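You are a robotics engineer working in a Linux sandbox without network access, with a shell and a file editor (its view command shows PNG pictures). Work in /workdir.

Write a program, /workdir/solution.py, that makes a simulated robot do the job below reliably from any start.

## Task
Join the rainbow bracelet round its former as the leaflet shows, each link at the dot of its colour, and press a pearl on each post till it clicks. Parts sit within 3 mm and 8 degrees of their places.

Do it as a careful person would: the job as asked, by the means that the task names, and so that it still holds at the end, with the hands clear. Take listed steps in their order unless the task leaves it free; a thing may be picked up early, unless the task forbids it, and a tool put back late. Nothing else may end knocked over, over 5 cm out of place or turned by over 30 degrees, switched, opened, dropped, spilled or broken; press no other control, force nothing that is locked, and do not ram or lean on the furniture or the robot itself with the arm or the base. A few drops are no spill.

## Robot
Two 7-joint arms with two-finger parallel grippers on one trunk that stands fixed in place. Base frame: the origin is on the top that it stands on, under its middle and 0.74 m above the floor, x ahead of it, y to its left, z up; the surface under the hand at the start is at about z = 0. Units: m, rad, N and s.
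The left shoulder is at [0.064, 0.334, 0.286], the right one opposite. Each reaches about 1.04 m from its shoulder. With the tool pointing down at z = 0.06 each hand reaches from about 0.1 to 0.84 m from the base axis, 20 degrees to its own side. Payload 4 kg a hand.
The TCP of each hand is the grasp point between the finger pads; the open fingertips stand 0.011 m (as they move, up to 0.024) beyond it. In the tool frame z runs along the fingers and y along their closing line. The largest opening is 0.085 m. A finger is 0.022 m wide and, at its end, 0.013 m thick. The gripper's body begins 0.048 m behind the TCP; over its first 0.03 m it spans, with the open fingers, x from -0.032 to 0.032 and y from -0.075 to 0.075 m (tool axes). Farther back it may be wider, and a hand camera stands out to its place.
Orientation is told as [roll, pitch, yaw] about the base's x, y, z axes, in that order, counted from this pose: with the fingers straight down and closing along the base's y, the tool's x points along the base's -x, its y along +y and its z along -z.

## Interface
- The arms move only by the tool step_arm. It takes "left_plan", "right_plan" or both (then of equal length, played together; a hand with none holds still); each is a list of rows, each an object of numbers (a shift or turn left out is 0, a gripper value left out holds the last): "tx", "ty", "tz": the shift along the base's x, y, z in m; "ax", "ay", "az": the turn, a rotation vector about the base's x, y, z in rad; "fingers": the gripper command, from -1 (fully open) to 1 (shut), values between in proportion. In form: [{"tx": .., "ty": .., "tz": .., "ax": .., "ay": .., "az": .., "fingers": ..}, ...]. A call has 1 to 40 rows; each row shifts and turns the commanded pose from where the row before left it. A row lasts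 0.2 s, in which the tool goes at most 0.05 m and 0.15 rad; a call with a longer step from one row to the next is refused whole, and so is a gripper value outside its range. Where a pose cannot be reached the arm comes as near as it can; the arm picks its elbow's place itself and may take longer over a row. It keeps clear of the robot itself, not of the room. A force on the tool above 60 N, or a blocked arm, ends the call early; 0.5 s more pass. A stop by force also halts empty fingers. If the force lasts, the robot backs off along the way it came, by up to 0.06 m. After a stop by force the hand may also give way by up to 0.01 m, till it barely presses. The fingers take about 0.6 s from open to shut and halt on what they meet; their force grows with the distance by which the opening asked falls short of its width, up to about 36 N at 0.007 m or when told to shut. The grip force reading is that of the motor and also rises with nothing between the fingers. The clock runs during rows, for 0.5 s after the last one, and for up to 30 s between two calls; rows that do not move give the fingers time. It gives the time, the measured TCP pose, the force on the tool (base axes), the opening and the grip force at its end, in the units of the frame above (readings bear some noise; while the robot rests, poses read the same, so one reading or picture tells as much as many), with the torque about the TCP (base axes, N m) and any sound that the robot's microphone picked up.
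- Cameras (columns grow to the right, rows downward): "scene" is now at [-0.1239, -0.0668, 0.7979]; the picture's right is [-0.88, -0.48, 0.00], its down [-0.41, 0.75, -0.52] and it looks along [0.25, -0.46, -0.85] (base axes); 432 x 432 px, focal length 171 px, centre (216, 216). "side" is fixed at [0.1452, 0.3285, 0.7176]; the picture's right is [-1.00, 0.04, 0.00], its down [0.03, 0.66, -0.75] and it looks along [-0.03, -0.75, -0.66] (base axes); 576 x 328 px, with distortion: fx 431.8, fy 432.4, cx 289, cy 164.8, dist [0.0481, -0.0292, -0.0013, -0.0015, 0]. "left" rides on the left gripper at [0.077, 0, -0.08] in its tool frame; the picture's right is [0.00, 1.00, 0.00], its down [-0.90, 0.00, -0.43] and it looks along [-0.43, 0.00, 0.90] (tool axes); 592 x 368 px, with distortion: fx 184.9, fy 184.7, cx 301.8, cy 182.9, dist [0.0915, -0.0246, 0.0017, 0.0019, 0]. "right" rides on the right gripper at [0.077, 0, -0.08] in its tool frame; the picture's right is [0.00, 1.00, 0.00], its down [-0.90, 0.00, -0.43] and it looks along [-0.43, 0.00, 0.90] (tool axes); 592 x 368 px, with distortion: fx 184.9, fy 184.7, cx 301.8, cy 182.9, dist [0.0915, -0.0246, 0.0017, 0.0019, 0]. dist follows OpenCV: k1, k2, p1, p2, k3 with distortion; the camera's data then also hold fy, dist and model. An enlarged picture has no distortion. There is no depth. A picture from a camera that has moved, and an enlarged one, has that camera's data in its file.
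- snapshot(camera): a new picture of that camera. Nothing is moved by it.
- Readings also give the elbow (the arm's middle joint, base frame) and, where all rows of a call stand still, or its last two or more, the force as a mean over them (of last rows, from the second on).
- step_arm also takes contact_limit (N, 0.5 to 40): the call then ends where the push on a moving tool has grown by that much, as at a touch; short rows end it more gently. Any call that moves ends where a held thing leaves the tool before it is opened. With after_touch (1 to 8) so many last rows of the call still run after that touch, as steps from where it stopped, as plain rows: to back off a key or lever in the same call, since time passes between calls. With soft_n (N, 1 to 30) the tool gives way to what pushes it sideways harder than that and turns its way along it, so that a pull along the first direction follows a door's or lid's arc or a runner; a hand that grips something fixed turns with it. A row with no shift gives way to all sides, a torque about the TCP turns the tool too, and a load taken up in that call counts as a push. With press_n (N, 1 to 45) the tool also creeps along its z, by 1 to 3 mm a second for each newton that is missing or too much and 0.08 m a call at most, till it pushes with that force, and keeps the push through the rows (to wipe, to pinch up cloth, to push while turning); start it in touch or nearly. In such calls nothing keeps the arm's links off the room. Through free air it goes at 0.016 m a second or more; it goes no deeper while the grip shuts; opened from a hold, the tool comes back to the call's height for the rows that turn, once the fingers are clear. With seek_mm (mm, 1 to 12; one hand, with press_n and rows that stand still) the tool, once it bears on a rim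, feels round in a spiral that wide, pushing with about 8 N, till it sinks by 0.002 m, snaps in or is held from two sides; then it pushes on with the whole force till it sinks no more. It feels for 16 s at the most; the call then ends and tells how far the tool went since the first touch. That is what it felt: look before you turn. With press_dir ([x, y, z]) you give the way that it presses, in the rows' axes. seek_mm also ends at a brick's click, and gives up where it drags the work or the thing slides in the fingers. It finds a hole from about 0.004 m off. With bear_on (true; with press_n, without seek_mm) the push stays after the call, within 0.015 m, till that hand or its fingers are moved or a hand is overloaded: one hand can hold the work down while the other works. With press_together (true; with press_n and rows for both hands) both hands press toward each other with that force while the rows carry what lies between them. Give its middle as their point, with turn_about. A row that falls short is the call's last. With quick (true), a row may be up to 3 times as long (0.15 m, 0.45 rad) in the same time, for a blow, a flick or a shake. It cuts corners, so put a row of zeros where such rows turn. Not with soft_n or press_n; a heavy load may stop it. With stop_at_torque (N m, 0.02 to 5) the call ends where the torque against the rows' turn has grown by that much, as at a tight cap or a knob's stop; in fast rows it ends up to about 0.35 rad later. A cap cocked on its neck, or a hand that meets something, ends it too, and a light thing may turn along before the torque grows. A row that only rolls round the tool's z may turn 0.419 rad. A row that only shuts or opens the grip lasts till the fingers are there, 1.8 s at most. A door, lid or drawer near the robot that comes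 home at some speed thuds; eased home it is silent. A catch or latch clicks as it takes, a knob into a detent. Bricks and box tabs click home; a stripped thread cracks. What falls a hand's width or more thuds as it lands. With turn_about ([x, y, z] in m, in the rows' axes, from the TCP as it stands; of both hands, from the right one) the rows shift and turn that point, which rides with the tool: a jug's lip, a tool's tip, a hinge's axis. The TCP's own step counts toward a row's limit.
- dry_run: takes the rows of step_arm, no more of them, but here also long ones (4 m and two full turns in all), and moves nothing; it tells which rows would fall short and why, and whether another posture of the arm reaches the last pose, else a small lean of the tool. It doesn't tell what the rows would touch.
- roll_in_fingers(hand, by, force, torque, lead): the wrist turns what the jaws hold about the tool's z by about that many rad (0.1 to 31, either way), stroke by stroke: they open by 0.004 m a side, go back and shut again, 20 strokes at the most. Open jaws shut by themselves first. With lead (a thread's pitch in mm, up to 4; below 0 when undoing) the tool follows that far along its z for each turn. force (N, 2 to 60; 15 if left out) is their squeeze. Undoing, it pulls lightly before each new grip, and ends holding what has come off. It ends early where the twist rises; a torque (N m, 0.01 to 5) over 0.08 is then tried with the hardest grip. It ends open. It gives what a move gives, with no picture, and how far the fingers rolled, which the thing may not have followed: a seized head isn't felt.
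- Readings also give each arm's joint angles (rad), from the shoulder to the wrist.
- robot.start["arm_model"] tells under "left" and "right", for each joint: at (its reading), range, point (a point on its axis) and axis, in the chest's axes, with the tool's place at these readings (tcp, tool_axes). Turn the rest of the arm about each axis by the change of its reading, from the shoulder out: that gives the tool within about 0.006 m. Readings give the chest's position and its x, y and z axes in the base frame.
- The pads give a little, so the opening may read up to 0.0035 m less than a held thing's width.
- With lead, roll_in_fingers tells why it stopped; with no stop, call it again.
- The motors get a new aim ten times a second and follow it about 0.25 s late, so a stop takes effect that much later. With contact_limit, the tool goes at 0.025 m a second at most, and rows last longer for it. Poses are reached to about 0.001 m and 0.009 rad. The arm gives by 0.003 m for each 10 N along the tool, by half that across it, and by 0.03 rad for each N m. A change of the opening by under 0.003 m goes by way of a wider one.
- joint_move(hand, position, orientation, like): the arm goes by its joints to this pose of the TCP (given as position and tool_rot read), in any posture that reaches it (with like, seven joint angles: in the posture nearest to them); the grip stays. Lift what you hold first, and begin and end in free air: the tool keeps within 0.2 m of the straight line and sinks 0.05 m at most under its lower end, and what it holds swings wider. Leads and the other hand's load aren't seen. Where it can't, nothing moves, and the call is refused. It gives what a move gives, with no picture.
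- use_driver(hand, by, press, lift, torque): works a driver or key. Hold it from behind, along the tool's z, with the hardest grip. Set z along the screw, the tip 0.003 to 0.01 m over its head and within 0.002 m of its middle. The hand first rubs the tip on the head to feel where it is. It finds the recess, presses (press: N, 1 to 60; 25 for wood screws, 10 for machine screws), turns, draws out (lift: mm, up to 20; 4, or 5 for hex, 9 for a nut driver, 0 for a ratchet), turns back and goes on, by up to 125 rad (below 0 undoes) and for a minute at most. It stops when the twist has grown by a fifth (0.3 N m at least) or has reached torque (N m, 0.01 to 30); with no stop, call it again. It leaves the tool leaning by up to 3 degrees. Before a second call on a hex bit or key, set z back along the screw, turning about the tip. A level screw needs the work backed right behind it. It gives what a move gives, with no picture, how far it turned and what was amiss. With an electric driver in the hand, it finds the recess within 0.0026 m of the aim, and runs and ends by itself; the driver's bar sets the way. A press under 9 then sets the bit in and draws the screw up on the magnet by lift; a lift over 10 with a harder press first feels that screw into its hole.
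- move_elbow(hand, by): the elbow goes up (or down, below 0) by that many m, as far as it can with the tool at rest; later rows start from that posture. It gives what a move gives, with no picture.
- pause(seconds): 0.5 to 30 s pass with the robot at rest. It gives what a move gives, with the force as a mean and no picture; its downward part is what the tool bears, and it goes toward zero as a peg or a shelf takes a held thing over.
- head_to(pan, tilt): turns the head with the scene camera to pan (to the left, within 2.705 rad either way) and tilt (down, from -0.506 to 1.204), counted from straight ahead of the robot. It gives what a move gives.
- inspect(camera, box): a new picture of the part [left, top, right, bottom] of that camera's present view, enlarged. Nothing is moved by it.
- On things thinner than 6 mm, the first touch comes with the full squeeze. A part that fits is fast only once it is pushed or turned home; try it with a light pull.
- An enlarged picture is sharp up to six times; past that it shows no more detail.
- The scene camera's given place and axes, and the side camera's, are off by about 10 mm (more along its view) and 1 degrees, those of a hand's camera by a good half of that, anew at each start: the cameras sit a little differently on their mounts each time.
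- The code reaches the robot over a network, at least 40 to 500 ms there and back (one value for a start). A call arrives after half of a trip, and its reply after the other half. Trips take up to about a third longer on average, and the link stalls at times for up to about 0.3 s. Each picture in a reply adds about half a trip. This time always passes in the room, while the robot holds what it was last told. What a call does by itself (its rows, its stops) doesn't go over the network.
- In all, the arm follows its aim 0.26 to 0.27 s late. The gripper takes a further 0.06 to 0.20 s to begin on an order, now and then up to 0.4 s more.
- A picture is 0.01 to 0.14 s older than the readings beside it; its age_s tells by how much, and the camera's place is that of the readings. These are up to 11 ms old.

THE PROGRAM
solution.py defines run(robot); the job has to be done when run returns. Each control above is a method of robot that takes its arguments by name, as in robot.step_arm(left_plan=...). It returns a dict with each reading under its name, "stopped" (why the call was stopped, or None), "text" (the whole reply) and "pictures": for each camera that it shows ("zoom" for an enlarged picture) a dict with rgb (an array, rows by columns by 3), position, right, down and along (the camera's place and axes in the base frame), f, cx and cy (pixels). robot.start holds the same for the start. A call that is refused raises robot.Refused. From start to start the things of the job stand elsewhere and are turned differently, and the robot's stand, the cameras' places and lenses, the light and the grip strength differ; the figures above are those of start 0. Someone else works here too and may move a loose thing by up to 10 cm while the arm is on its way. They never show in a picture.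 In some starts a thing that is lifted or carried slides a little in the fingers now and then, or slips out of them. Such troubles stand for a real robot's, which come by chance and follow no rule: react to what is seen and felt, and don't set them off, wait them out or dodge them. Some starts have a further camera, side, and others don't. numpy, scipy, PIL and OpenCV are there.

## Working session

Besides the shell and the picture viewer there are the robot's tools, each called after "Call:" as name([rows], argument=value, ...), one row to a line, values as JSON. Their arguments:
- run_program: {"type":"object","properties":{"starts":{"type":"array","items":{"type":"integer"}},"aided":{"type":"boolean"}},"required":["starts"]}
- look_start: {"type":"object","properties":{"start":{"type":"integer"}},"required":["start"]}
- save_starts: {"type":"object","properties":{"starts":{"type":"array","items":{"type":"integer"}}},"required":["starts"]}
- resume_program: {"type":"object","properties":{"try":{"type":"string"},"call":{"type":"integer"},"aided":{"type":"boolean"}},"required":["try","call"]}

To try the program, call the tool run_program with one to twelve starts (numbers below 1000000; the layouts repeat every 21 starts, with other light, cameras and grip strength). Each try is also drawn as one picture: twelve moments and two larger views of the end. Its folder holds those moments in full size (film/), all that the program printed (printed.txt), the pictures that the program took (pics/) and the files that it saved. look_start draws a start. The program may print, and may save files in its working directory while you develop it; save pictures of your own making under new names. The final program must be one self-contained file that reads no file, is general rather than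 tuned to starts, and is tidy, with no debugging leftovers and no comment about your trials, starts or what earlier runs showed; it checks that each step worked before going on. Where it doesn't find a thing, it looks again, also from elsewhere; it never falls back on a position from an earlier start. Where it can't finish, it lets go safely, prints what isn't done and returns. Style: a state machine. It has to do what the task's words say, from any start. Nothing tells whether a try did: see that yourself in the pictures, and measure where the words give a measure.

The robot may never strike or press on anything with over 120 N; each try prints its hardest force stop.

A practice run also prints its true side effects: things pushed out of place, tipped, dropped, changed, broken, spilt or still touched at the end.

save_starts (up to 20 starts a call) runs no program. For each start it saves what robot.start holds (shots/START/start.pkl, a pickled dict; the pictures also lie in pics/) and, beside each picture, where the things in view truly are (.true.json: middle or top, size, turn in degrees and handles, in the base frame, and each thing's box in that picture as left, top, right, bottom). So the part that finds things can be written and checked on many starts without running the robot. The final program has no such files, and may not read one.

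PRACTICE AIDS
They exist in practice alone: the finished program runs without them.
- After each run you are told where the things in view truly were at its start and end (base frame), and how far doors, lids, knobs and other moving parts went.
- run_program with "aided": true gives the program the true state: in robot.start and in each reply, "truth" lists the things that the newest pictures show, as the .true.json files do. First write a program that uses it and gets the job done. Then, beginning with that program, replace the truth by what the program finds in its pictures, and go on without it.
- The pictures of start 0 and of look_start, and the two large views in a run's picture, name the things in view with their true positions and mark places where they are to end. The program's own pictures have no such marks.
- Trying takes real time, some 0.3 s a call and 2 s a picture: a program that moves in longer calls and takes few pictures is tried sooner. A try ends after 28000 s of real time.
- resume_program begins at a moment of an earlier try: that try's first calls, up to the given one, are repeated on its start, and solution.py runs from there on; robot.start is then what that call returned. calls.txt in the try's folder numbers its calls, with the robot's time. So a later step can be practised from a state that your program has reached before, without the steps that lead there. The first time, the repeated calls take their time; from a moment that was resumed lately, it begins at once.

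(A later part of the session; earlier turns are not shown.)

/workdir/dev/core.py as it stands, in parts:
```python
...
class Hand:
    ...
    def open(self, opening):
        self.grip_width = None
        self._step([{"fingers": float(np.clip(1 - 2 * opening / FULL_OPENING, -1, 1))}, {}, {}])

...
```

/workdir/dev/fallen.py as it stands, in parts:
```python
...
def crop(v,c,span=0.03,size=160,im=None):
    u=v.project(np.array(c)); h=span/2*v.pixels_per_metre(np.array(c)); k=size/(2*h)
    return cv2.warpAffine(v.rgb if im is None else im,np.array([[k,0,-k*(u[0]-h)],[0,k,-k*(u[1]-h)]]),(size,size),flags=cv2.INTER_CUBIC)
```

```bash
cd /workdir && python3 - <<'E'
import glob,os,json
from PIL import Image,ImageDraw
W=Image.new('RGB',(1500,630))
for r,s in enumerate((171,172)):
    fs=sorted(glob.glob(f'runs/043_start{s}/pics/*.png'))
    k=-11 if s==171 else -16
    sel=[f for f in fs if int(os.path.basename(f)[:3])>=(330 if s==171 else 328)][:7]
    sel=[f for f in sel if 'zoom' in f][:5]
    for i,f in enumerate(sel):
        m=Image.open(f).convert('RGB'); w,h=m.size; m=m.crop(((w-h)//2,0,(w+h)//2,h)).resize((300,300)); ImageDraw.Draw(m).text((4,4),f'{s} {os.path.basename(f)}',fill=(255,0,0)); W.paste(m,(i*300,r*315))
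W.save('my/miss043.png')
E
sed -n 286,300p runs/043_start171/calls.txt; sed -n 284,296p runs/043_start172/calls.txt
```

```text
286 601.9 s joint_move
287 603.1 s pause
288 603.4 s inspect
289 607.0 s step_arm
290 608.6 s step_arm
291 610.3 s step_arm
292 611.6 s pause
293 614.4 s step_arm
294 616.4 s step_arm
295 619.3 s joint_move
296 622.0 s joint_move
297 623.2 s pause
298 623.5 s inspect
299 627.3 s joint_move
300 630.9 s joint_move
284 579.3 s pause
285 579.4 s inspect
286 582.8 s step_arm
287 584.6 s step_arm
288 586.7 s step_arm
289 587.8 s pause
290 590.2 s step_arm
291 592.1 s step_arm
292 594.4 s joint_move
293 595.5 s pause
294 595.6 s inspect
295 600.6 s joint_move
296 601.8 s pause
```

View /workdir/my/miss043.png

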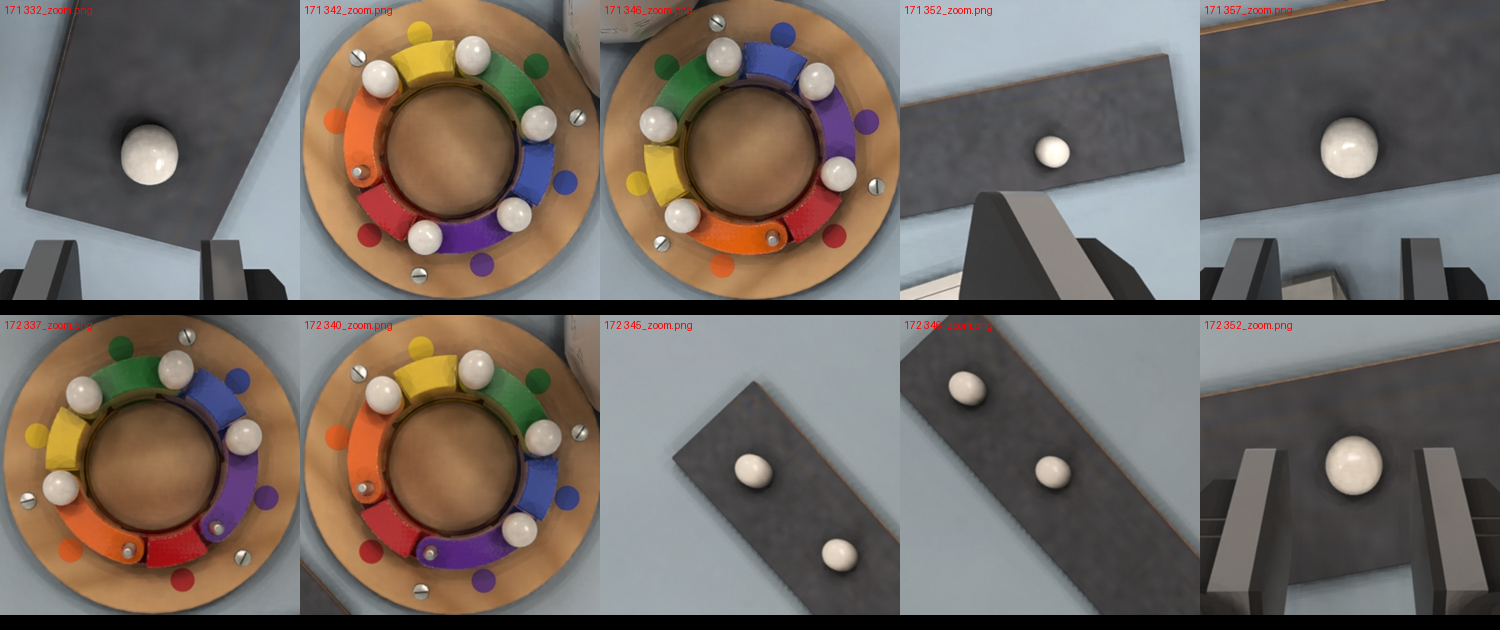

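Call:
run_program(starts=[5003,17771,42424,90210,123456,271828,314159,500001,654321,777777,888123,999983])

```text
start 5003: the program ran to its end; ended at 1811 s after 820 calls; force stops 0; side effects: none; picture: runs/044_start5003/film.png
truly, at the start (base frame, m): bracelet link middle [0.159, -0.392, 0.011], turned 13.0 degrees; bracelet link middle [0.015, -0.136, 0.015], turned 51.0 degrees; bracelet link middle [0.02, -0.219, 0.011], turned -134.0 degrees; bracelet link middle [0.334, -0.333, 0.015], turned 73.0 degrees; bracelet link middle [0.305, -0.415, 0.011], turned 87.0 degrees; pearl cap middle [0.204, -0.115, 0.011], turned -39.0 degrees; pearl cap middle [0.243, -0.147, 0.011], turned -39.0 degrees; pearl cap middle [0.282, -0.178, 0.011], turned -39.0 degrees; pearl cap middle [0.321, -0.21, 0.011], turned -39.0 degrees; pearl cap middle [0.359, -0.241, 0.011], turned -39.0 degrees; pearl cap middle [0.398, -0.273, 0.011], turned -39.0 degrees; rainbow bracelet leaflet middle [0.324, 0.041, 0.133], turned -42.0 degrees; felt pearl pad middle [0.301, -0.194, 0.003], turned -39.0 degrees
truly, at the end (base frame, m): bracelet link middle [0.188, -0.278, 0.023], turned -16.0 degrees; bracelet link middle [0.164, -0.302, 0.027], turned -75.0 degrees; bracelet link middle [0.132, -0.293, 0.023], turned -135.0 degrees; bracelet link middle [0.123, -0.26, 0.027], turned 165.0 degrees; bracelet link middle [0.147, -0.236, 0.023], turned 105.0 degrees; pearl cap middle [0.121, -0.278, 0.039], turned 35.0 degrees; pearl cap middle [0.191, -0.26, 0.039], turned -101.0 degrees; pearl cap middle [0.146, -0.304, 0.039], turned -24.0 degrees; pearl cap middle [0.13, -0.244, 0.039], turned -25.0 degrees; pearl cap middle [0.181, -0.295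, 0.039], turned -81.0 degrees; pearl cap middle [0.165, -0.234, 0.039], turned -115.0 degrees; starter link middle [0.18, -0.245, 0.027], turned 45.0 degrees; felt pearl pad middle [0.301, -0.194, 0.003], turned -39.0 degrees; rainbow bracelet leaflet middle [0.324, 0.041, 0.133], turned -42.0 degrees
carry: the part has slipped from its grip
carry: the part has slipped from its grip
pick: the part has slipped from its grip
recover: stopped in row 1 (left hand): the held thing left the tool; the commanded pose is now the measured one
pick: the fingers did not close on the pearl part as planned
carry: the part has slipped from its grip
recover: stopped in row 1 (left hand): the held thing left the tool; the commanded pose is now the measured one
pick: the fingers did not close on the pearl part as planned
pick: the fingers did not close on the pearl part as planned
pick: the fingers did not close on the pearl part as planned
set_down: the part has slipped from its grip
The bracelet is finished.

start 17771: the program ran to its end; ended at 684 s after 327 calls; force stops 0; side effects: none; picture: runs/044_start17771/film.png
truly, at the start (base frame, m): bracelet link middle [0.159, -0.392, 0.011], turned 13.0 degrees; bracelet link middle [0.015, -0.136, 0.015], turned 51.0 degrees; bracelet link middle [0.02, -0.219, 0.011], turned -134.0 degrees; bracelet link middle [0.334, -0.333, 0.015], turned 73.0 degrees; bracelet link middle [0.306, -0.415, 0.011], turned 87.0 degrees; pearl cap middle [0.204, -0.115, 0.011], turned -39.0 degrees; pearl cap middle [0.243, -0.147, 0.011], turned -39.0 degrees; pearl cap middle [0.282, -0.178, 0.011], turned -39.0 degrees; pearl cap middle [0.321, -0.21, 0.011], turned -39.0 degrees; pearl cap middle [0.359,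 -0.241, 0.011], turned -39.0 degrees; pearl cap middle [0.398, -0.273, 0.011], turned -39.0 degrees; rainbow bracelet leaflet middle [0.324, 0.041, 0.133], turned -41.0 degrees; felt pearl pad middle [0.301, -0.194, 0.003], turned -39.0 degrees
truly, at the end (base frame, m): bracelet link middle [0.188, -0.277, 0.023], turned -15.0 degrees; bracelet link middle [0.164, -0.301, 0.027], turned -76.0 degrees; bracelet link middle [0.132, -0.293, 0.023], turned -135.0 degrees; bracelet link middle [0.123, -0.26, 0.027], turned 165.0 degrees; bracelet link middle [0.147, -0.236, 0.023], turned 105.0 degrees; pearl cap middle [0.13, -0.243, 0.039], turned 36.0 degrees; pearl cap middle [0.121, -0.278, 0.039], turned 36.0 degrees; pearl cap middle [0.146, -0.303, 0.039], turned -26.0 degrees; pearl cap middle [0.181, -0.294, 0.039], turned -55.0 degrees; pearl cap middle [0.165, -0.234, 0.039], turned -84.0 degrees; pearl cap middle [0.191, -0.259, 0.039], turned -54.0 degrees; starter link middle [0.18, -0.245, 0.027], turned 45.0 degrees; felt pearl pad middle [0.301, -0.194, 0.003], turned -39.0 degrees; rainbow bracelet leaflet middle [0.324, 0.041, 0.133], turned -41.0 degrees
The bracelet is finished.

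start 42424: the program ran to its end; ended at 630 s after 328 calls; force stops 0; side effects: none; picture: runs/044_start42424/film.png
truly, at the start (base frame, m): bracelet link middle [0.186, -0.41, 0.011], turned 17.0 degrees; bracelet link middle [0.1, -0.077, 0.015], turned 50.0 degrees; bracelet link middle [0.038, -0.086, 0.011], turned -148.0 degrees; bracelet link middle [0.237, -0.349, 0.015], turned 85.0 degrees; bracelet link middle [0.273, -0.482, 0.011], turned 57.0 degrees; pearl cap middle [0.201, -0.157, 0.011], turned -49.0 degrees; pearl cap middle [0.233, -0.195, 0.011], turned -49.0 degrees; pearl cap middle [0.266, -0.232, 0.011], turned -49.0 degrees; pearl cap middle [0.299, -0.27, 0.011], turned -49.0 degrees; pearl cap middle [0.331, -0.308, 0.011], turned -49.0 degrees; pearl cap middle [0.364, -0.346, 0.011], turned -49.0 degrees; rainbow bracelet leaflet middle [0.328, 0.002, 0.133], turned -51.0 degrees
truly, at the end (base frame, m): bracelet link middle [0.188, -0.278, 0.023], turned -16.0 degrees; bracelet link middle [0.164, -0.301, 0.027], turned -76.0 degrees; bracelet link middle [0.132, -0.292, 0.023], turned -135.0 degrees; bracelet link middle [0.123, -0.26, 0.027], turned 165.0 degrees; bracelet link middle [0.147, -0.236, 0.023], turned 105.0 degrees; pearl cap middle [0.13, -0.244, 0.039], turned -5.0 degrees; pearl cap middle [0.121, -0.278, 0.039], turned 25.0 degrees; pearl cap middle [0.146, -0.303, 0.039], turned -155.0 degrees; pearl cap middle [0.181, -0.295, 0.039], turned -65.0 degrees; pearl cap middle [0.165, -0.234, 0.039], turned -92.0 degrees; pearl cap middle [0.191, -0.26, 0.039], turned -35.0 degrees; starter link middle [0.18, -0.245, 0.027], turned 45.0 degrees; felt pearl pad middle [0.282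, -0.251, 0.003], turned -49.0 degrees; rainbow bracelet leaflet middle [0.328, 0.002, 0.133], turned -51.0 degrees
The bracelet is finished.

start 90210: the program ran to its end; ended at 681 s after 325 calls; force stops 0; side effects: none; picture: runs/044_start90210/film.png
truly, at the start (base frame, m): bracelet link middle [0.202, -0.447, 0.011], turned -13.0 degrees; bracelet link middle [0.056, -0.174, 0.015], turned 62.0 degrees; bracelet link middle [0.007, -0.233, 0.011], turned -99.0 degrees; bracelet link middle [0.274, -0.378, 0.015], turned 88.0 degrees; bracelet link middle [0.35, -0.468, 0.011], turned 35.0 degrees; pearl cap middle [0.187, -0.136, 0.011], turned -44.0 degrees; pearl cap middle [0.223, -0.17, 0.011], turned -44.0 degrees; pearl cap middle [0.259, -0.205, 0.011], turned -44.0 degrees; pearl cap middle [0.295, -0.24, 0.011], turned -44.0 degrees; pearl cap middle [0.33, -0.275, 0.011], turned -44.0 degrees; rainbow bracelet leaflet middle [0.363, -0.025, 0.133], turned -30.0 degrees; felt pearl pad middle [0.241, -0.188, 0.003], turned -44.0 degrees
truly, at the end (base frame, m): bracelet link middle [0.188, -0.277, 0.023], turned -14.0 degrees; bracelet link middle [0.165, -0.301, 0.027], turned -76.0 degrees; bracelet link middle [0.132, -0.292, 0.023], turned -135.0 degrees; bracelet link middle [0.123, -0.26, 0.027], turned 164.0 degrees; bracelet link middle [0.147, -0.236, 0.023], turned 105.0 degrees; pearl cap middle [0.165, -0.234, 0.039], turned 0.0 degrees; pearl cap middle [0.13, -0.243, 0.039], turned 0.0 degrees; pearl cap middle [0.147, -0.303, 0.039], turned 12.0 degrees; pearl cap middle [0.121, -0.278, 0.039], turned 31.0 degrees; pearl cap middle [0.181, -0.294, 0.039], turned 0.0 degrees; pearl cap middle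 [0.19, -0.259, 0.039], turned -1.0 degrees; starter link middle [0.179, -0.245, 0.027], turned 44.0 degrees; felt pearl pad middle [0.241, -0.188, 0.003], turned -44.0 degrees; rainbow bracelet leaflet middle [0.363, -0.025, 0.133], turned -30.0 degrees
The bracelet is finished.

start 123456: the program ran to its end; ended at 626 s after 313 calls; force stops 0; side effects: none; picture: runs/044_start123456/film.png
truly, at the start (base frame, m): bracelet link middle [0.143, -0.385, 0.011], turned 21.0 degrees; bracelet link middle [0.079, -0.162, 0.015], turned 33.0 degrees; bracelet link middle [-0.003, -0.251, 0.011], turned -115.0 degrees; bracelet link middle [0.293, -0.375, 0.015], turned 90.0 degrees; bracelet link middle [0.313, -0.473, 0.011], turned 25.0 degrees; pearl cap middle [0.218, -0.154, 0.011], turned -47.0 degrees; pearl cap middle [0.252, -0.19, 0.011], turned -47.0 degrees; pearl cap middle [0.286, -0.227, 0.011], turned -47.0 degrees; pearl cap middle [0.32, -0.264, 0.011], turned -47.0 degrees; pearl cap middle [0.354, -0.301, 0.011], turned -47.0 degrees; pearl cap middle [0.387, -0.338, 0.011], turned -47.0 degrees; rainbow bracelet leaflet middle [0.324, 0.005, 0.133], turned -40.0 degrees; felt pearl pad middle [0.303, -0.246, 0.003], turned -47.0 degrees; starter link middle [0.179, -0.245, 0.027], turned 45.0 degrees
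truly, at the end (base frame, m): bracelet link middle [0.188, -0.277, 0.023], turned -15.0 degrees; bracelet link middle [0.164, -0.301, 0.027], turned -75.0 degrees; bracelet link middle [0.132, -0.292, 0.023], turned -134.0 degrees; bracelet link middle [0.123, -0.26, 0.027], turned 165.0 degrees; bracelet link middle [0.147, -0.236, 0.023], turned 105.0 degrees; pearl cap middle [0.13, -0.243, 0.039], turned 28.0 degrees; pearl cap middle [0.121, -0.278, 0.039], turned 29.0 degrees; pearl cap middle [0.146, -0.303, 0.039], turned -3.0 degrees; pearl cap middle [0.181, -0.294, 0.039], turned -2.0 degrees; pearl cap middle [0.165, -0.234, 0.039], turned -3.0 degrees; pearl cap middle [0.191, -0.26, 0.039], turned -2.0 degrees; starter link middle [0.18, -0.245, 0.027], turned 45.0 degrees; felt pearl pad middle [0.303, -0.246, 0.003], turned -47.0 degrees; rainbow bracelet leaflet middle [0.324, 0.005, 0.133], turned -40.0 degrees
The bracelet is finished.

start 271828: the program ran to its end; ended at 766 s after 346 calls; force stops 0; side effects: none; picture: runs/044_start271828/film.png
truly, at the start (base frame, m): bracelet link middle [0.186, -0.41, 0.011], turned 17.0 degrees; bracelet link middle [0.1, -0.078, 0.015], turned 50.0 degrees; bracelet link middle [0.038, -0.086, 0.011], turned -148.0 degrees; bracelet link middle [0.236, -0.35, 0.015], turned 85.0 degrees; bracelet link middle [0.272, -0.482, 0.011], turned 57.0 degrees; pearl cap middle [0.201, -0.157, 0.011], turned -49.0 degrees; pearl cap middle [0.233, -0.195, 0.011], turned -49.0 degrees; pearl cap middle [0.266, -0.232, 0.011], turned -49.0 degrees; pearl cap middle [0.299, -0.27, 0.011], turned -49.0 degrees; pearl cap middle [0.331, -0.308, 0.011], turned -49.0 degrees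; pearl cap middle [0.364, -0.346, 0.011], turned -49.0 degrees; rainbow bracelet leaflet middle [0.328, 0.002, 0.133], turned -51.0 degrees; felt pearl pad middle [0.282, -0.251, 0.003], turned -49.0 degrees; starter link middle [0.179, -0.245, 0.027], turned 45.0 degrees; masking tape roll middle [0.757, -0.233, 0.012], turned -45.0 degrees
truly, at the end (base frame, m): bracelet link middle [0.188, -0.278, 0.023], turned -15.0 degrees; bracelet link middle [0.164, -0.302, 0.027], turned -75.0 degrees; bracelet link middle [0.132, -0.293, 0.023], turned -135.0 degrees; bracelet link middle [0.123, -0.26, 0.027], turned 165.0 degrees; bracelet link middle [0.147, -0.237, 0.023], turned 105.0 degrees; pearl cap middle [0.13, -0.244, 0.039], turned -5.0 degrees; pearl cap middle [0.121, -0.278, 0.039], turned 25.0 degrees; pearl cap middle [0.146, -0.304, 0.039], turned -154.0 degrees; pearl cap middle [0.181, -0.295, 0.039], turned -64.0 degrees; pearl cap middle [0.165, -0.234, 0.039], turned -125.0 degrees; pearl cap middle [0.19, -0.26, 0.039], turned -35.0 degrees; starter link middle [0.179, -0.245, 0.027], turned 45.0 degrees; felt pearl pad middle [0.282, -0.251, 0.003], turned -49.0 degrees; rainbow bracelet leaflet middle [0.328, 0.002, 0.133], turned -51.0 degrees
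The bracelet is finished.

start 314159: the program ran to its end; ended at 817 s after 352 calls; force stops 0; side effects: none; picture: runs/044_start314159/film.png
truly, at the start (base frame, m): bracelet link middle [0.206, -0.489, 0.011], turned 32.0 degrees; bracelet link middle [0.132, -0.195, 0.015], turned 55.0 degrees; bracelet link middle [-0.005, -0.222, 0.011], turned -115.0 degrees; bracelet link middle [0.304, -0.385, 0.015], turned 95.0 degrees; bracelet link middle [0.424, -0.474, 0.011], turned 45.0 degrees; pearl cap middle [0.204, -0.162, 0.011], turned -43.0 degrees; pearl cap middle [0.24, -0.196, 0.011], turned -43.0 degrees; pearl cap middle [0.277, -0.231, 0.011], turned -43.0 degrees; pearl cap middle [0.313, -0.265, 0.011], turned -43.0 degrees; pearl cap middle [0.349, -0.299, 0.011], turned -43.0 degrees; pearl cap middle [0.386, -0.334, 0.011], turned -43.0 degrees; rainbow bracelet leaflet middle [0.45, -0.151, 0.133], turned -53.0 degrees; felt pearl pad middle [0.295, -0.248, 0.003], turned -43.0 degrees; starter link middle [0.179, -0.316, 0.027], turned 45.0 degrees; sealed paste pot middle [0.813, -0.389, 0.042], turned -45.0 degrees; masking tape roll middle [0.757, -0.304, 0.012], turned -45.0 degrees
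truly, at the end (base frame, m): bracelet link middle [0.188, -0.348, 0.023], turned -16.0 degrees; bracelet link middle [0.164, -0.372, 0.027], turned -75.0 degrees; bracelet link middle [0.132, -0.363, 0.023], turned -135.0 degrees; bracelet link middle [0.123, -0.331, 0.027], turned 165.0 degrees; bracelet link middle [0.147, -0.307, 0.023], turned 104.0 degrees; pearl cap middle [0.19, -0.331, 0.039], turned 1.0 degrees; pearl cap middle [0.165, -0.305, 0.039], turned -30.0 degrees; pearl cap middle [0.146, -0.374, 0.039], turned -148.0 degrees; pearl cap middle [0.121, -0.349, 0.039], turned -28.0 degrees; pearl cap middle [0.13, -0.314, 0.039], turned -149.0 degrees; pearl cap middle [0.181, -0.365, 0.039], turned -87.0 degrees; starter link middle [0.179, -0.316, 0.027], turned 44.0 degrees; felt pearl pad middle [0.295, -0.248, 0.003], turned -43.0 degrees; rainbow bracelet leaflet middle [0.45, -0.151, 0.133], turned -53.0 degrees
The bracelet is finished.

start 500001: the program ran to its end; ended at 9768 s after 4624 calls; force stops 0; side effects: none; picture: runs/044_start500001/film.png
truly, at the start (base frame, m): bracelet link middle [0.222, -0.489, 0.011], turned 50.0 degrees; bracelet link middle [0.116, -0.152, 0.015], turned 72.0 degrees; bracelet link middle [0.11, -0.214, 0.011], turned -135.0 degrees; bracelet link middle [0.101, -0.43, 0.015], turned 83.0 degrees; bracelet link middle [0.327, -0.564, 0.011], turned 64.0 degrees; pearl cap middle [0.246, -0.218, 0.011], turned -58.0 degrees; pearl cap middle [0.272, -0.26, 0.011], turned -58.0 degrees; pearl cap middle [0.299, -0.303, 0.011], turned -58.0 degrees; pearl cap middle [0.325, -0.345, 0.011], turned -58.0 degrees; pearl cap middle [0.352, -0.387, 0.011], turned -58.0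 degrees; pearl cap middle [0.379, -0.43, 0.011], turned -58.0 degrees; rainbow bracelet leaflet middle [0.392, -0.081, 0.133], turned -40.0 degrees; felt pearl pad middle [0.312, -0.324, 0.003], turned -58.0 degrees; starter link middle [0.179, -0.316, 0.027], turned 45.0 degrees
truly, at the end (base frame, m): bracelet link middle [0.188, -0.348, 0.023], turned -15.0 degrees; bracelet link middle [0.164, -0.372, 0.027], turned -75.0 degrees; bracelet link middle [0.132, -0.363, 0.023], turned -136.0 degrees; bracelet link middle [0.123, -0.331, 0.027], turned 165.0 degrees; bracelet link middle [0.147, -0.307, 0.023], turned 104.0 degrees; pearl cap middle [0.165, -0.305, 0.039], turned -44.0 degrees; pearl cap middle [0.146, -0.375, 0.039], turned -163.0 degrees; pearl cap middle [0.121, -0.349, 0.039], turned -73.0 degrees; pearl cap middle [0.19, -0.33, 0.039], turned -73.0 degrees; pearl cap middle [0.13, -0.314, 0.039], turned -162.0 degrees; pearl cap middle [0.193, -0.406, 0.006], turned -149.0 degrees; starter link middle [0.179, -0.316, 0.027], turned 45.0 degrees; felt pearl pad middle [0.312, -0.324, 0.003], turned -58.0 degrees; rainbow bracelet leaflet middle [0.392, -0.081, 0.133], turned -40.0 degrees
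mer's dots could not be measured
take_over: the former's dots could not be measured
take_over: the former's dots could not be measured
take_over: the former's dots could not be measured
take_over: the former's dots could not be measured
take_over: the former's dots could not be measured
take_over: the former's dots could not be measured
take_over: the former's dots could not be measured
take_over: the former's dots could not be measured
take_over: the former's dots could not be measured
take_over: the former's dots could not be measured
take_over: the former's dots could not be measured
take_over: the former's dots could not be measured
take_over: the former's dots could not be measured
take_over: the former's dots could not be measured
take_over: the former's dots could not be measured
take_over: the former's dots could not be measured
take_over: the former's dots could not be measured
take_over: the former's dots could not be measured
take_over: the former's dots could not be measured
take_over: the former's dots could not be measured
take_over: the former's dots could not be measured
take_over: the former's dots could not be measured
take_over: the former's dots could not be measured
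take_over: the former's dots could not be measured
take_over: the former's dots could not be measured
take_over: the former's dots could not be measured
take_over: the former's dots could not be measured
take_over: the former's dots could not be measured
take_over: the former's dots could not be measured
take_over: the former's dots could not be measured
take_over: the former's dots could not be measured
take_over: the former's dots could not be measured
take_over: the former's dots could not be measured
take_over: the former's dots could not be measured
take_over: the former's dots could not be measured
take_over: the former's dots could not be measured
take_over: the former's dots could not be measured
take_over: the former's dots could not be measured
take_over: the former's dots could not be measured
take_over: the former's dots could not be measured
take_over: the former's dots could not be measured
take_over: the former's dots could not be measured
take_over: the former's dots could not be measured
take_over: the former's dots could not be measured
take_over: the former's dots could not be measured
carry: the part has slipped from its grip
recover: stopped in row 1 (left hand): the held thing left the tool; the commanded pose is now the measured one
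Not done: pearl 3

start 654321: the program ran to its end; ended at 1529 s after 631 calls; force stops 0; side effects: none; picture: runs/044_start654321/film.png
truly, at the start (base frame, m): bracelet link middle [0.211, -0.408, 0.011], turned 15.0 degrees; bracelet link middle [0.119, -0.146, 0.015], turned 66.0 degrees; bracelet link middle [0.043, -0.14, 0.011], turned -118.0 degrees; bracelet link middle [0.306, -0.4, 0.015], turned 73.0 degrees; bracelet link middle [0.251, -0.506, 0.011], turned 85.0 degrees; pearl cap middle [0.14, -0.048, 0.011], turned -49.0 degrees; pearl cap middle [0.173, -0.085, 0.011], turned -49.0 degrees; pearl cap middle [0.206, -0.123, 0.011], turned -49.0 degrees; pearl cap middle [0.239, -0.161, 0.011], turned -49.0 degrees; pearl cap middle [0.272, -0.198, 0.011], turned -49.0 degrees; pearl cap middle [0.305, -0.236, 0.011], turned -49.0 degrees; rainbow bracelet leaflet middle [0.428, -0.116, 0.133], turned -42.0 degrees; masking tape roll middle [0.757, -0.233, 0.012], turned -45.0 degrees; felt pearl pad middle [0.222, -0.142, 0.003], turned -49.0 degrees; sealed paste pot middle [0.813, -0.318, 0.042], turned -45.0 degrees
truly, at the end (base frame, m): bracelet link middle [0.211, -0.408, 0.011], turned 15.0 degrees; bracelet link middle [0.085, -0.088, 0.015], turned 64.0 degrees; bracelet link middle [0.043, -0.14, 0.011], turned -118.0 degrees; bracelet link middle [0.054, -0.279, 0.008], turned -99.0 degrees; bracelet link middle [0.251, -0.506, 0.011], turned 85.0 degrees; pearl cap middle [0.14, -0.048, 0.011], turned -49.0 degrees; pearl cap middle [0.173, -0.085, 0.011], turned -49.0 degrees; pearl cap middle [0.206, -0.123, 0.011], turned -49.0 degrees; pearl cap middle [0.239, -0.161, 0.011], turned -49.0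 degrees; pearl cap middle [0.272, -0.198, 0.011], turned -49.0 degrees; pearl cap middle [0.305, -0.236, 0.011], turned -49.0 degrees; starter link middle [0.179, -0.245, 0.027], turned 45.0 degrees; felt pearl pad middle [0.222, -0.142, 0.003], turned -49.0 degrees; rainbow bracelet leaflet middle [0.428, -0.116, 0.133], turned -42.0 degrees
set_down: the part has slipped from its grip
Not done: blue link, yellow link, orange link, green link, purple link, pearl 5, pearl 4, pearl 6, pearl 3, pearl 1, pearl 2

start 777777: the program ran to its end; ended at 568 s after 305 calls; force stops 0; side effects: none; picture: runs/044_start777777/film.png
truly, at the start (base frame, m): bracelet link middle [0.158, -0.429, 0.011], turned 25.0 degrees; bracelet link middle [0.068, -0.135, 0.015], turned 50.0 degrees; bracelet link middle [0.0, -0.224, 0.011], turned -109.0 degrees; bracelet link middle [0.266, -0.351, 0.015], turned 58.0 degrees; bracelet link middle [0.217, -0.409, 0.011], turned 68.0 degrees; pearl cap middle [0.16, -0.117, 0.011], turned -47.0 degrees; pearl cap middle [0.194, -0.153, 0.011], turned -47.0 degrees; pearl cap middle [0.228, -0.19, 0.011], turned -47.0 degrees; pearl cap middle [0.262, -0.227, 0.011], turned -47.0 degrees; pearl cap middle [0.296, -0.264, 0.011], turned -47.0 degrees; pearl cap middle [0.33, -0.3, 0.011], turned -47.0 degrees; rainbow bracelet leaflet middle [0.358, -0.017, 0.133], turned -28.0 degrees; felt pearl pad middle [0.245, -0.209, 0.003], turned -47.0 degrees
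truly, at the end (base frame, m): bracelet link middle [0.188, -0.278, 0.023], turned -16.0 degrees; bracelet link middle [0.164, -0.301, 0.027], turned -75.0 degrees; bracelet link middle [0.132, -0.293, 0.023], turned -135.0 degrees; bracelet link middle [0.123, -0.26, 0.027], turned 166.0 degrees; bracelet link middle [0.147, -0.236, 0.023], turned 104.0 degrees; pearl cap middle [0.165, -0.234, 0.039], turned -33.0 degrees; pearl cap middle [0.13, -0.243, 0.039], turned -32.0 degrees; pearl cap middle [0.121, -0.278, 0.039], turned -1.0 degrees; pearl cap middle [0.146, -0.304, 0.039], turned -32.0 degrees; pearl cap middle [0.181, -0.294, 0.039], turned -32.0 degrees; pearl cap middle [0.191, -0.26, 0.039], turned -60.0 degrees; starter link middle [0.18, -0.245, 0.027], turned 45.0 degrees; felt pearl pad middle [0.245, -0.209, 0.003], turned -47.0 degrees; rainbow bracelet leaflet middle [0.358, -0.017, 0.133], turned -28.0 degrees
The bracelet is finished.

start 888123: the program ran to its end; ended at 794 s after 353 calls; force stops 0; side effects: none; picture: runs/044_start888123/film.png
truly, at the start (base frame, m): bracelet link middle [0.223, -0.488, 0.011], turned 50.0 degrees; bracelet link middle [0.116, -0.151, 0.015], turned 72.0 degrees; bracelet link middle [0.11, -0.214, 0.011], turned -135.0 degrees; bracelet link middle [0.101, -0.43, 0.015], turned 83.0 degrees; bracelet link middle [0.327, -0.564, 0.011], turned 64.0 degrees; pearl cap middle [0.246, -0.218, 0.011], turned -58.0 degrees; pearl cap middle [0.272, -0.26, 0.011], turned -58.0 degrees; pearl cap middle [0.299, -0.303, 0.011], turned -58.0 degrees; pearl cap middle [0.326, -0.345, 0.011], turned -58.0 degrees; pearl cap middle [0.352, -0.387, 0.011], turned -58.0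 degrees; pearl cap middle [0.379, -0.43, 0.011], turned -58.0 degrees; rainbow bracelet leaflet middle [0.392, -0.08, 0.133], turned -40.0 degrees; felt pearl pad middle [0.312, -0.324, 0.003], turned -58.0 degrees; sealed paste pot middle [0.813, -0.389, 0.042], turned -45.0 degrees; masking tape roll middle [0.757, -0.304, 0.012], turned -45.0 degrees
truly, at the end (base frame, m): bracelet link middle [0.188, -0.349, 0.023], turned -14.0 degrees; bracelet link middle [0.164, -0.372, 0.027], turned -75.0 degrees; bracelet link middle [0.132, -0.364, 0.023], turned -135.0 degrees; bracelet link middle [0.123, -0.331, 0.027], turned 166.0 degrees; bracelet link middle [0.147, -0.307, 0.023], turned 104.0 degrees; pearl cap middle [0.165, -0.305, 0.039], turned -43.0 degrees; pearl cap middle [0.146, -0.374, 0.039], turned -163.0 degrees; pearl cap middle [0.121, -0.349, 0.039], turned -63.0 degrees; pearl cap middle [0.19, -0.33, 0.039], turned -73.0 degrees; pearl cap middle [0.13, -0.314, 0.039], turned -162.0 degrees; pearl cap middle [0.181, -0.365, 0.039], turned -103.0 degrees; starter link middle [0.179, -0.316, 0.027], turned 45.0 degrees; felt pearl pad middle [0.312, -0.324, 0.003], turned -58.0 degrees; rainbow bracelet leaflet middle [0.392, -0.08, 0.133], turned -40.0 degrees
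The bracelet is finished.

start 999983: the program ran to its end; ended at 595 s after 311 calls; force stops 0; side effects: none; picture: runs/044_start999983/film.png
truly, at the start (base frame, m): bracelet link middle [0.159, -0.392, 0.011], turned 13.0 degrees; bracelet link middle [0.015, -0.136, 0.015], turned 51.0 degrees; bracelet link middle [0.02, -0.219, 0.011], turned -134.0 degrees; bracelet link middle [0.334, -0.333, 0.015], turned 73.0 degrees; bracelet link middle [0.306, -0.415, 0.011], turned 87.0 degrees; pearl cap middle [0.204, -0.115, 0.011], turned -39.0 degrees; pearl cap middle [0.243, -0.147, 0.011], turned -39.0 degrees; pearl cap middle [0.282, -0.178, 0.011], turned -39.0 degrees; pearl cap middle [0.321, -0.21, 0.011], turned -39.0 degrees; pearl cap middle [0.359, -0.241, 0.011], turned -39.0 degrees; pearl cap middle [0.398, -0.273, 0.011], turned -39.0 degrees; rainbow bracelet leaflet middle [0.324, 0.041, 0.133], turned -41.0 degrees; felt pearl pad middle [0.301, -0.194, 0.003], turned -39.0 degrees; starter link middle [0.179, -0.245, 0.027], turned 45.0 degrees
truly, at the end (base frame, m): bracelet link middle [0.188, -0.278, 0.023], turned -15.0 degrees; bracelet link middle [0.164, -0.301, 0.027], turned -76.0 degrees; bracelet link middle [0.132, -0.293, 0.023], turned -135.0 degrees; bracelet link middle [0.123, -0.26, 0.027], turned 166.0 degrees; bracelet link middle [0.147, -0.236, 0.023], turned 104.0 degrees; pearl cap middle [0.13, -0.243, 0.039], turned 7.0 degrees; pearl cap middle [0.121, -0.278, 0.039], turned 8.0 degrees; pearl cap middle [0.146, -0.303, 0.039], turned -24.0 degrees; pearl cap middle [0.181, -0.295, 0.039], turned -26.0 degrees; pearl cap middle [0.165, -0.234, 0.039], turned -84.0 degrees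; pearl cap middle [0.19, -0.26, 0.039], turned -54.0 degrees; starter link middle [0.18, -0.245, 0.027], turned 45.0 degrees; felt pearl pad middle [0.301, -0.194, 0.003], turned -39.0 degrees; rainbow bracelet leaflet middle [0.324, 0.041, 0.133], turned -41.0 degrees
The bracelet is finished.
```

```bash
cd /workdir; uniq -c runs/044_start500001/printed.txt; grep -n -A28 "def take_over" dev/src/60_job.py; grep -n -A34 "def measure_former" dev/src/*.py | cut -d- -f3- ; grep -n -A52 "^def calibrate" dev/src/20_vision.py
```

```text
     59 take_over: the former's dots could not be measured
      1 carry: the part has slipped from its grip
      1 recover: stopped in row 1 (left hand): the held thing left the tool; the commanded pose is now the measured one
      1 Not done: pearl 3
148:    def take_over(self):
149-        """Let the working hand measure the former, once, and see the scene as its camera does."""
150-        scene, hand = self.scene, self.hand
151-        if not hand.calibrated:
152-            self.formers[hand] = self.lookout.calibrate(hand, self.rough_centre)
153-            if not hand.calibrated:
154-                raise Hindered("the former's dots could not be measured")
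155-        earlier, scene.former, self.bracelet_views = scene.former, self.formers[hand], []
156-        if earlier is None:
157-            starter = scene.links["red"]
158-            starter.pose, starter.seated = seat_of(scene.former, "red"), True
159-            return self.choose
160-        for part in scene.known_parts:
161-            part.pose = scene.former @ inverse(earlier) @ part.pose
162-        return self.choose
163-
164-    def change_hands(self):
165-        self.park(self.hand)
166-        self.hands.reverse()
167-        return self.take_over
168-
169-    # ---- states: moving one part
170-
171-    def choose(self):
172-        """Plan the next move for the first step that is still open."""
173-        for part in self.scene.known_parts:
174-            part.seated = part.seated or self.in_seat(part)
175-        steps = self.open_steps()
176-        links = [step for step in steps if step.kind != "pearl"]
235:def calibrate(sightings, former):
236-    """The camera's mount and the former's pose from (view, dots seen) pairs, and the misfit in pixels."""
237-    def unpack(x):
238-        for view, _ in sightings:
239-            view.remount(x[:6])
240-        return pose(x[6:9], rotation([0, 0, x[9]]))
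241-
242-    def prior(x):
243-        return 0.3 * np.r_[x[:3] / (6 * MM), x[3:6] / (0.7 * DEG), (x[8] - DISC_HEIGHT) / (3 * MM)]
244-
245-    def centre_misfit(x):
246-        places = dot_places(unpack(x))
247-        errors = [view.project(places[k]) - pixel for view, dots in sightings for k, pixel in dots.items()]
248-        return np.concatenate(errors + [prior(x)])
249-
250-    def rim_misfit(x, targets):
251-        points = apply(unpack(x), rims)
252-        return np.concatenate([((view.project(points) - pixels) * normals).sum(1) * weights
253-                               for (view, _), (pixels, normals, weights) in zip(sightings, targets)] + [prior(x)])
254-
255-    angles = np.arange(24) * 15 * DEG
256-    rims = (dot_places(np.eye(4))[:, None] + polar(DOT_RADIUS, angles)).reshape(-1, 3)
257-    tangents = np.tile(polar(1.0, angles + 90 * DEG), (6, 1))
258-    x = np.r_[np.zeros(6), former[:3, 3], bearing(former[:3, 0])]
259-    x = least_squares(centre_misfit, x, loss="soft_l1", f_scale=0.5, x_scale=0.01).x
260-    for spread in (2.0, 1.2):
261-        former, targets = unpack(x), []
262-        for view, dots in sightings:
263-            pixels, normals, offsets, weights, _ = match_edges(
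264-                view, apply(former, rims), tangents @ former[:3, :3].T, spread)
265-            targets.append((pixels + normals * offsets[:, None], normals,
266-                            (weights > 0.4) & np.repeat([k in dots for k in range(6)], 24)))
267-        solution = least_squares(rim_misfit, x, args=(targets,), loss="cauchy", f_scale=0.4, x_scale=0.01)
268-        x = solution.x
269-    return x[:6], unpack(x), np.median(np.abs(solution.fun[solution.fun != 0]))
```

```bash
cd /workdir && sed -n 1,72p dev/src/55_lookout.py; sed -n 200,234p dev/src/20_vision.py; sed -n 14,42p dev/src/60_job.py;  grep -n -A42 "    def recover" dev/src/60_job.py; sed -n 171,216p dev/src/60_job.py
```

```text
# ---------------------------------------------------------------- looking

def pearl_stands(view, fit):
    """Whether the fit of an upright pearl is beyond doubt, and no hole shows on its top."""
    return (fit.score > STANDING_FIT
            and hole_evidence([view], pearl_at(apply(fit.pose, PEARL.middle), 0.0, np.pi)) < 0.05)


def mismatch(part, place):
    """How far the part's joints, or a pearl's foot, lie from where that pose would have them: aside and above."""
    points = np.zeros((1, 3)) if part.shape is PEARL else part.shape.joints
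    offsets = apply(part.pose, points) - apply(place, points)
    return norm(offsets[:, :2]).max(), offsets[:, 2].max()


class Lookout:
    """Takes pictures and keeps the scene up to date with them."""

    def __init__(self, robot, scene, planner):
        self.robot, self.scene, self.planner = robot, scene, planner

    def head_view(self):
        return View(self.robot.snapshot(camera="scene")["pictures"]["scene"])

    def scan_for_former(self):
        """Roughly where the former stands; the head turns till it sees it."""
        place = spot_former(self.head_view())
        for pan, tilt_down in itertools.product((0.0, -1.1, 1.1, -2.2, 2.2), (1.05, 0.6)):
            if place is None:
                self.robot.head_to(pan=pan, tilt=tilt_down)
                place = spot_former(self.head_view())
        return place

    def views_round(self, hand, target, distances, radius, slant=0.0, taken=()):
        """Bring the camera to one viewpoint after another, each turned unlike the poses taken before."""
        taken = list(taken)
        for distance in distances:
            way = self.planner.way_to_look(hand, target, distance, radius, slant, taken)
            if way:
                self.planner.travel(hand, way)
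                taken.append(hand.pose)
                yield distance

    def calibrate(self, hand, centre):
        """Measure how the hand's camera sits, and the former's pose as that camera tells it; None if that fails."""
        scene, sightings, overviews, centre = self.scene, [], [self.head_view()], centre.copy()
        for distance in self.views_round(hand, centre, (0.4, 0.19, 0.19, 0.19, 0.4, 0.22, 0.4, 0.25), 0.06):
            view = hand.look(centre, 0.16 if sightings else 0.22)
            found = find_former(view)
            if found:
                former = found[0]
                sightings.append((view, found[1]))
                centre[:] = former[:3, 3]
            if distance > 0.3:
                overviews.append(hand.look())
            if scene.leaflet is None and sightings:
                scene.leaflet = find_leaflet(overviews, centre)
            if len(sightings) >= 4 and distance > 0.3:
                hand.mount, former, misfit = calibrate(sightings, former)
                if misfit < 0.7:
                    for view in overviews[1:]:
                        view.remount(hand.mount)
                    if not any(other.calibrated for other in scene.hands):
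                        scene.leaflet = find_leaflet(overviews, centre)
                    hand.calibrated = True
                    return former
        return None

    def search(self, hand, wanted):
        """Look for all parts whose places aren't known, ever farther afield; tell whether a wanted one is found."""
    count, labels, stats, centres = cv2.connectedComponentsWithStats(mask)
    return [(centres[k], stats[k, cv2.CC_STAT_AREA], labels == k) for k in range(1, count)
            if stats[k, cv2.CC_STAT_AREA] >= least]


def plane_area(view, pixel, z):
    """The area of the level plane z that one pixel covers."""
    a, b, c = view.on_plane(pixel + np.array([[0, 0], [1, 0], [0, 1]]), z)
    return norm(np.cross(b - a, c - a))


# ---------------------------------------------------------------- the former

def find_former(view, z=DISC_HEIGHT):
    """The former's pose from its coloured dots, with the pixels of those seen; None if it isn't seen."""
    spots = []
    for index, colour in enumerate(RING_COLOURS):
        for centre, area, _ in blobs(view.mask(colour), 6):
            if 0.4 < area * plane_area(view, centre, z) / (np.pi * DOT_RADIUS ** 2) < 1.7:
                spots.append((index, centre, view.on_plane(centre, z)))
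    wood, best, best_count = view.mask("wood").astype(np.float32), None, 2
    model = dot_places(np.eye(4))
    for (i, _, a), (j, _, b) in itertools.combinations(spots, 2):
        if i == j or abs(norm(b - a) / norm(model[j] - model[i]) - 1) > 0.15:
            continue
        guess = turn(z=bearing(b - a) - bearing(model[j] - model[i]))
        guess[:3, 3] = (a + b) / 2 - apply(guess, (model[i] + model[j]) / 2)
        places = dot_places(guess)
        seen = {k: centre for k, centre, place in spots if norm(place - places[k]) < 7 * MM}
        face = apply(guess, polar(DOT_RING, (30 + 60 * np.arange(6)) * DEG + 12 * DEG))
        if len(seen) > best_count and View.sample(wood, view.project(np.vstack([face, guess[:3, 3]]))).mean() > 0.4:
            best, best_count = (guess, seen), len(seen)
    return best


    """The state machine. Each state is a method that does one thing, checks it, and returns the next state."""

    def __init__(self, robot):
        readings = dict(robot.start)
        self.robot, self.hands = robot, [Hand(robot, side, readings) for side in ("left", "right")]
        self.scene = Scene(self.hands)
        self.planner = Planner(self.scene)
        self.lookout = Lookout(robot, self.scene, self.planner)
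        self.rough_centre, self.formers = None, {}
        self.step = self.part = self.transfer = None
        self.risked = None  # The working pose that the hand is bound for, to be shunned if that goes wrong.
        self.bracelet_views = []
        self.attempts, self.troubles, self.trial = Counter(), 0, 0

    def run(self):
        state = self.get_ready
        while state:
            try:
                state = state()
            except Exception as trouble:  # Whatever has gone wrong, the hand must not be left as it is.
                print(f"{state.__name__}: {trouble}")
                self.troubles += 1
                state = self.recover if self.troubles < MOST_TROUBLES + 3 else self.give_up
        left = ["the former wasn't found"] if self.scene.former is None else [step.name for step in self.open_steps()]
        print("Not done: " + ", ".join(left) if left else "The bracelet is finished.")

    @property
    def hand(self):
        """The hand at work; the other is parked."""
391:    def recover(self):
392-        """After a step that failed: go on with what is still held, or get the fingers free and look at all anew."""
393-        hand = self.hand
394-        hand.rest()
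395-        if self.risked is not None:
396-            self.planner.shunned.append(self.risked)
397-            self.risked = None
398-        if self.scene.former is None:
399-            return self.get_ready
400-        if not hand.calibrated:
401-            return self.take_over
402-        if hand.grip_width is not None and hand.opening > 3 * MM:
403-            hand.grip_width = hand.opening
404-            hand.move(self.planner.way_out(hand, hand.aim, self.load), 6 * MM)
405-            return self.replan if self.measure_load() else self.let_go
406-        hand.grip_width = None
407-        hand.move(self.planner.way_out(hand, hand.aim), 6 * MM)
408-        self.scene.forget_loose_parts()
409-        return self.inspect_closely
410-
411-    def let_go(self):
412-        """Put whatever the fingers hold gently down on the bare table."""
413-        hand, (_, part, hold, *_) = self.hand, self.transfer
414-        part.pose = hand.pose @ hold.held
415-        if self.redirect(self.planner.clearings(part), LEAST_GAP):
416-            tool = self.transfer.goal.pose @ inverse(hold.held)
417-            self.planner.travel_over(hand, tool, self.transfer.joints, self.load)
418-        hand.feel([shift(z=-hand.pose[2, 3]) @ hand.aim], TOUCH_FORCE, 3 * MM)
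419-        hand.open(hand.opening + PLAY)
420-        return self.recover
421-
422-    def give_up(self):
423-        """Nothing can be planned any more: lower what is still held till it touches, let go, and lift the hand."""
424-        hand, holding = self.hand, self.hand.grip_width is not None
425-        hand.grip_width = None
426-        with contextlib.suppress(Hindered, self.robot.Refused):
427-            if holding:
428-                hand.feel([shift(z=-hand.pose[2, 3]) @ hand.aim], TOUCH_FORCE, 3 * MM)
429-                hand.open(hand.opening + PLAY)
430-            hand.rise(BRACELET_TOP)
431-        return None
432-
433-    def check_all(self):
    def choose(self):
        """Plan the next move for the first step that is still open."""
        for part in self.scene.known_parts:
            part.seated = part.seated or self.in_seat(part)
        steps = self.open_steps()
        links = [step for step in steps if step.kind != "pearl"]
        steps = [step for step in links[:1] or steps if self.attempts[step.name] < MOST_ATTEMPTS]
        if not steps or self.troubles >= MOST_TROUBLES:
            return self.check_all
        self.step = steps[0]
        self.attempts[self.step.name] += 1
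        if self.seated_in(self.step):
            return self.press_on
        parts = sorted((part for part in self.loose_parts() if part.pose is not None),
                       key=lambda part: norm(part.middle - self.step.seat[:3, 3]))
        if not parts:
            return self.search
        on_former = norm(parts[0].middle - self.scene.centre) < DISC_RADIUS
        if on_former and self.attempts[self.step.name] < MOST_ATTEMPTS / 2:
            del parts[1:]  # What has fallen on the former is in the way, and goes first.
        self.transfer = self.planner.choose(self.hands, parts, self.seats())
        if self.transfer is None and parts[0].examined:
            crowd = [part for part in self.scene.known_parts if not part.seated and part is not parts[0]
                     and norm(part.middle - parts[0].middle) < part.shape.radius + parts[0].shape.radius + 12 * MM]
            rescues = (self.planner.rescue(self.hands, part) for part in parts[:1] + crowd)
            self.transfer = next(filter(None, rescues), None)
        self.part = self.transfer.part if self.transfer else parts[0]
        if self.transfer is None:
            return self.push if self.part.examined else self.examine
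        return self.approach if self.transfer.hand is self.hand else self.change_hands

    def search(self):
        self.scene.forget_loose_parts()
        self.set_fingers(FULL_OPENING)
        if not self.lookout.search(self.hand, self.loose_parts()):
            self.attempts[self.step.name] += MOST_ATTEMPTS // 2
        self.scene.note_felt()
        return self.choose

    def examine(self):
        """Look closely at where the part was last."""
        part, self.risked = self.part, None
        self.set_fingers(FULL_OPENING)
        self.lookout.examine(self.hand, part, part.pose)
        return self.search if part.pose is None else self.choose
```

```bash
cd /workdir && awk '$1>280 && $1<470 {printf "%s:%s ", $1, substr($4,1,4)} END {print ""}' runs/044_start500001/calls.txt | fold -w 200; ls runs/044_start500001/pics | grep png | awk -F_ '$1>330 && $1<520' | tr '\n' ' '; ls runs/044_start500001/pics | wc -l
```

```text
281:insp 282:paus 283:snap 284:join 285:join 286:paus 287:insp 288:snap 289:join 290:join 291:paus 292:insp 293:join 294:join 295:join 296:join 297:paus 298:insp 299:join 300:join 301:paus 302:insp 30
3:join 304:paus 305:insp 306:snap 307:join 308:join 309:paus 310:insp 311:join 312:join 313:paus 314:insp 315:snap 316:join 317:join 318:paus 319:insp 320:paus 321:snap 322:join 323:join 324:paus 325:
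insp 326:snap 327:join 328:join 329:paus 330:insp 331:join 332:join 333:join 334:join 335:paus 336:insp 337:join 338:join 339:paus 340:insp 341:join 342:paus 343:insp 344:snap 345:join 346:join 347:pa
us 348:insp 349:join 350:join 351:paus 352:insp 353:snap 354:join 355:join 356:paus 357:insp 358:paus 359:snap 360:join 361:join 362:paus 363:insp 364:snap 365:join 366:join 367:paus 368:insp 369:join
 370:join 371:join 372:join 373:paus 374:insp 375:join 376:join 377:paus 378:insp 379:join 380:paus 381:insp 382:snap 383:join 384:join 385:paus 386:insp 387:join 388:join 389:paus 390:insp 391:snap 3
92:join 393:join 394:paus 395:insp 396:paus 397:snap 398:join 399:join 400:paus 401:insp 402:snap 403:join 404:join 405:paus 406:insp 407:join 408:join 409:join 410:join 411:paus 412:insp 413:join 414
:join 415:paus 416:insp 417:join 418:paus 419:insp 420:snap 421:join 422:join 423:paus 424:insp 425:join 426:join 427:paus 428:insp 429:snap 430:join 431:join 432:paus 433:insp 434:paus 435:snap 436:j
oin 437:join 438:paus 439:insp 440:snap 441:join 442:join 443:paus 444:insp 445:join 446:join 447:join 448:join 449:paus 450:insp 451:join 452:join 453:paus 454:insp 455:join 456:paus 457:insp 458:sna
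p 459:join 460:join 461:paus 462:insp 463:join 464:join 465:paus 466:insp 467:snap 468:join 469:join 
334_zoom.png 341_zoom.png 345_zoom.png 348_zoom.png 349_right.png 353_zoom.png 358_zoom.png 359_right.png 363_zoom.png 365_scene.png 369_zoom.png 370_right.png 374_zoom.png 381_zoom.png 385_zoom.png 388_zoom.png 389_right.png 393_zoom.png 397_zoom.png 398_right.png 403_zoom.png 405_scene.png 409_zoom.png 410_right.png 414_zoom.png 420_zoom.png 425_zoom.png 428_zoom.png 429_right.png 433_zoom.png 437_zoom.png 438_right.png 442_zoom.png 444_scene.png 448_zoom.png 449_right.png 453_zoom.png 459_zoom.png 464_zoom.png 467_zoom.png 468_right.png 472_zoom.png 476_zoom.png 477_right.png 481_zoom.png 483_scene.png 487_zoom.png 488_right.png 492_zoom.png 498_zoom.png 502_zoom.png 506_zoom.png 507_right.png 511_zoom.png 515_zoom.png 516_right.png 3594
```

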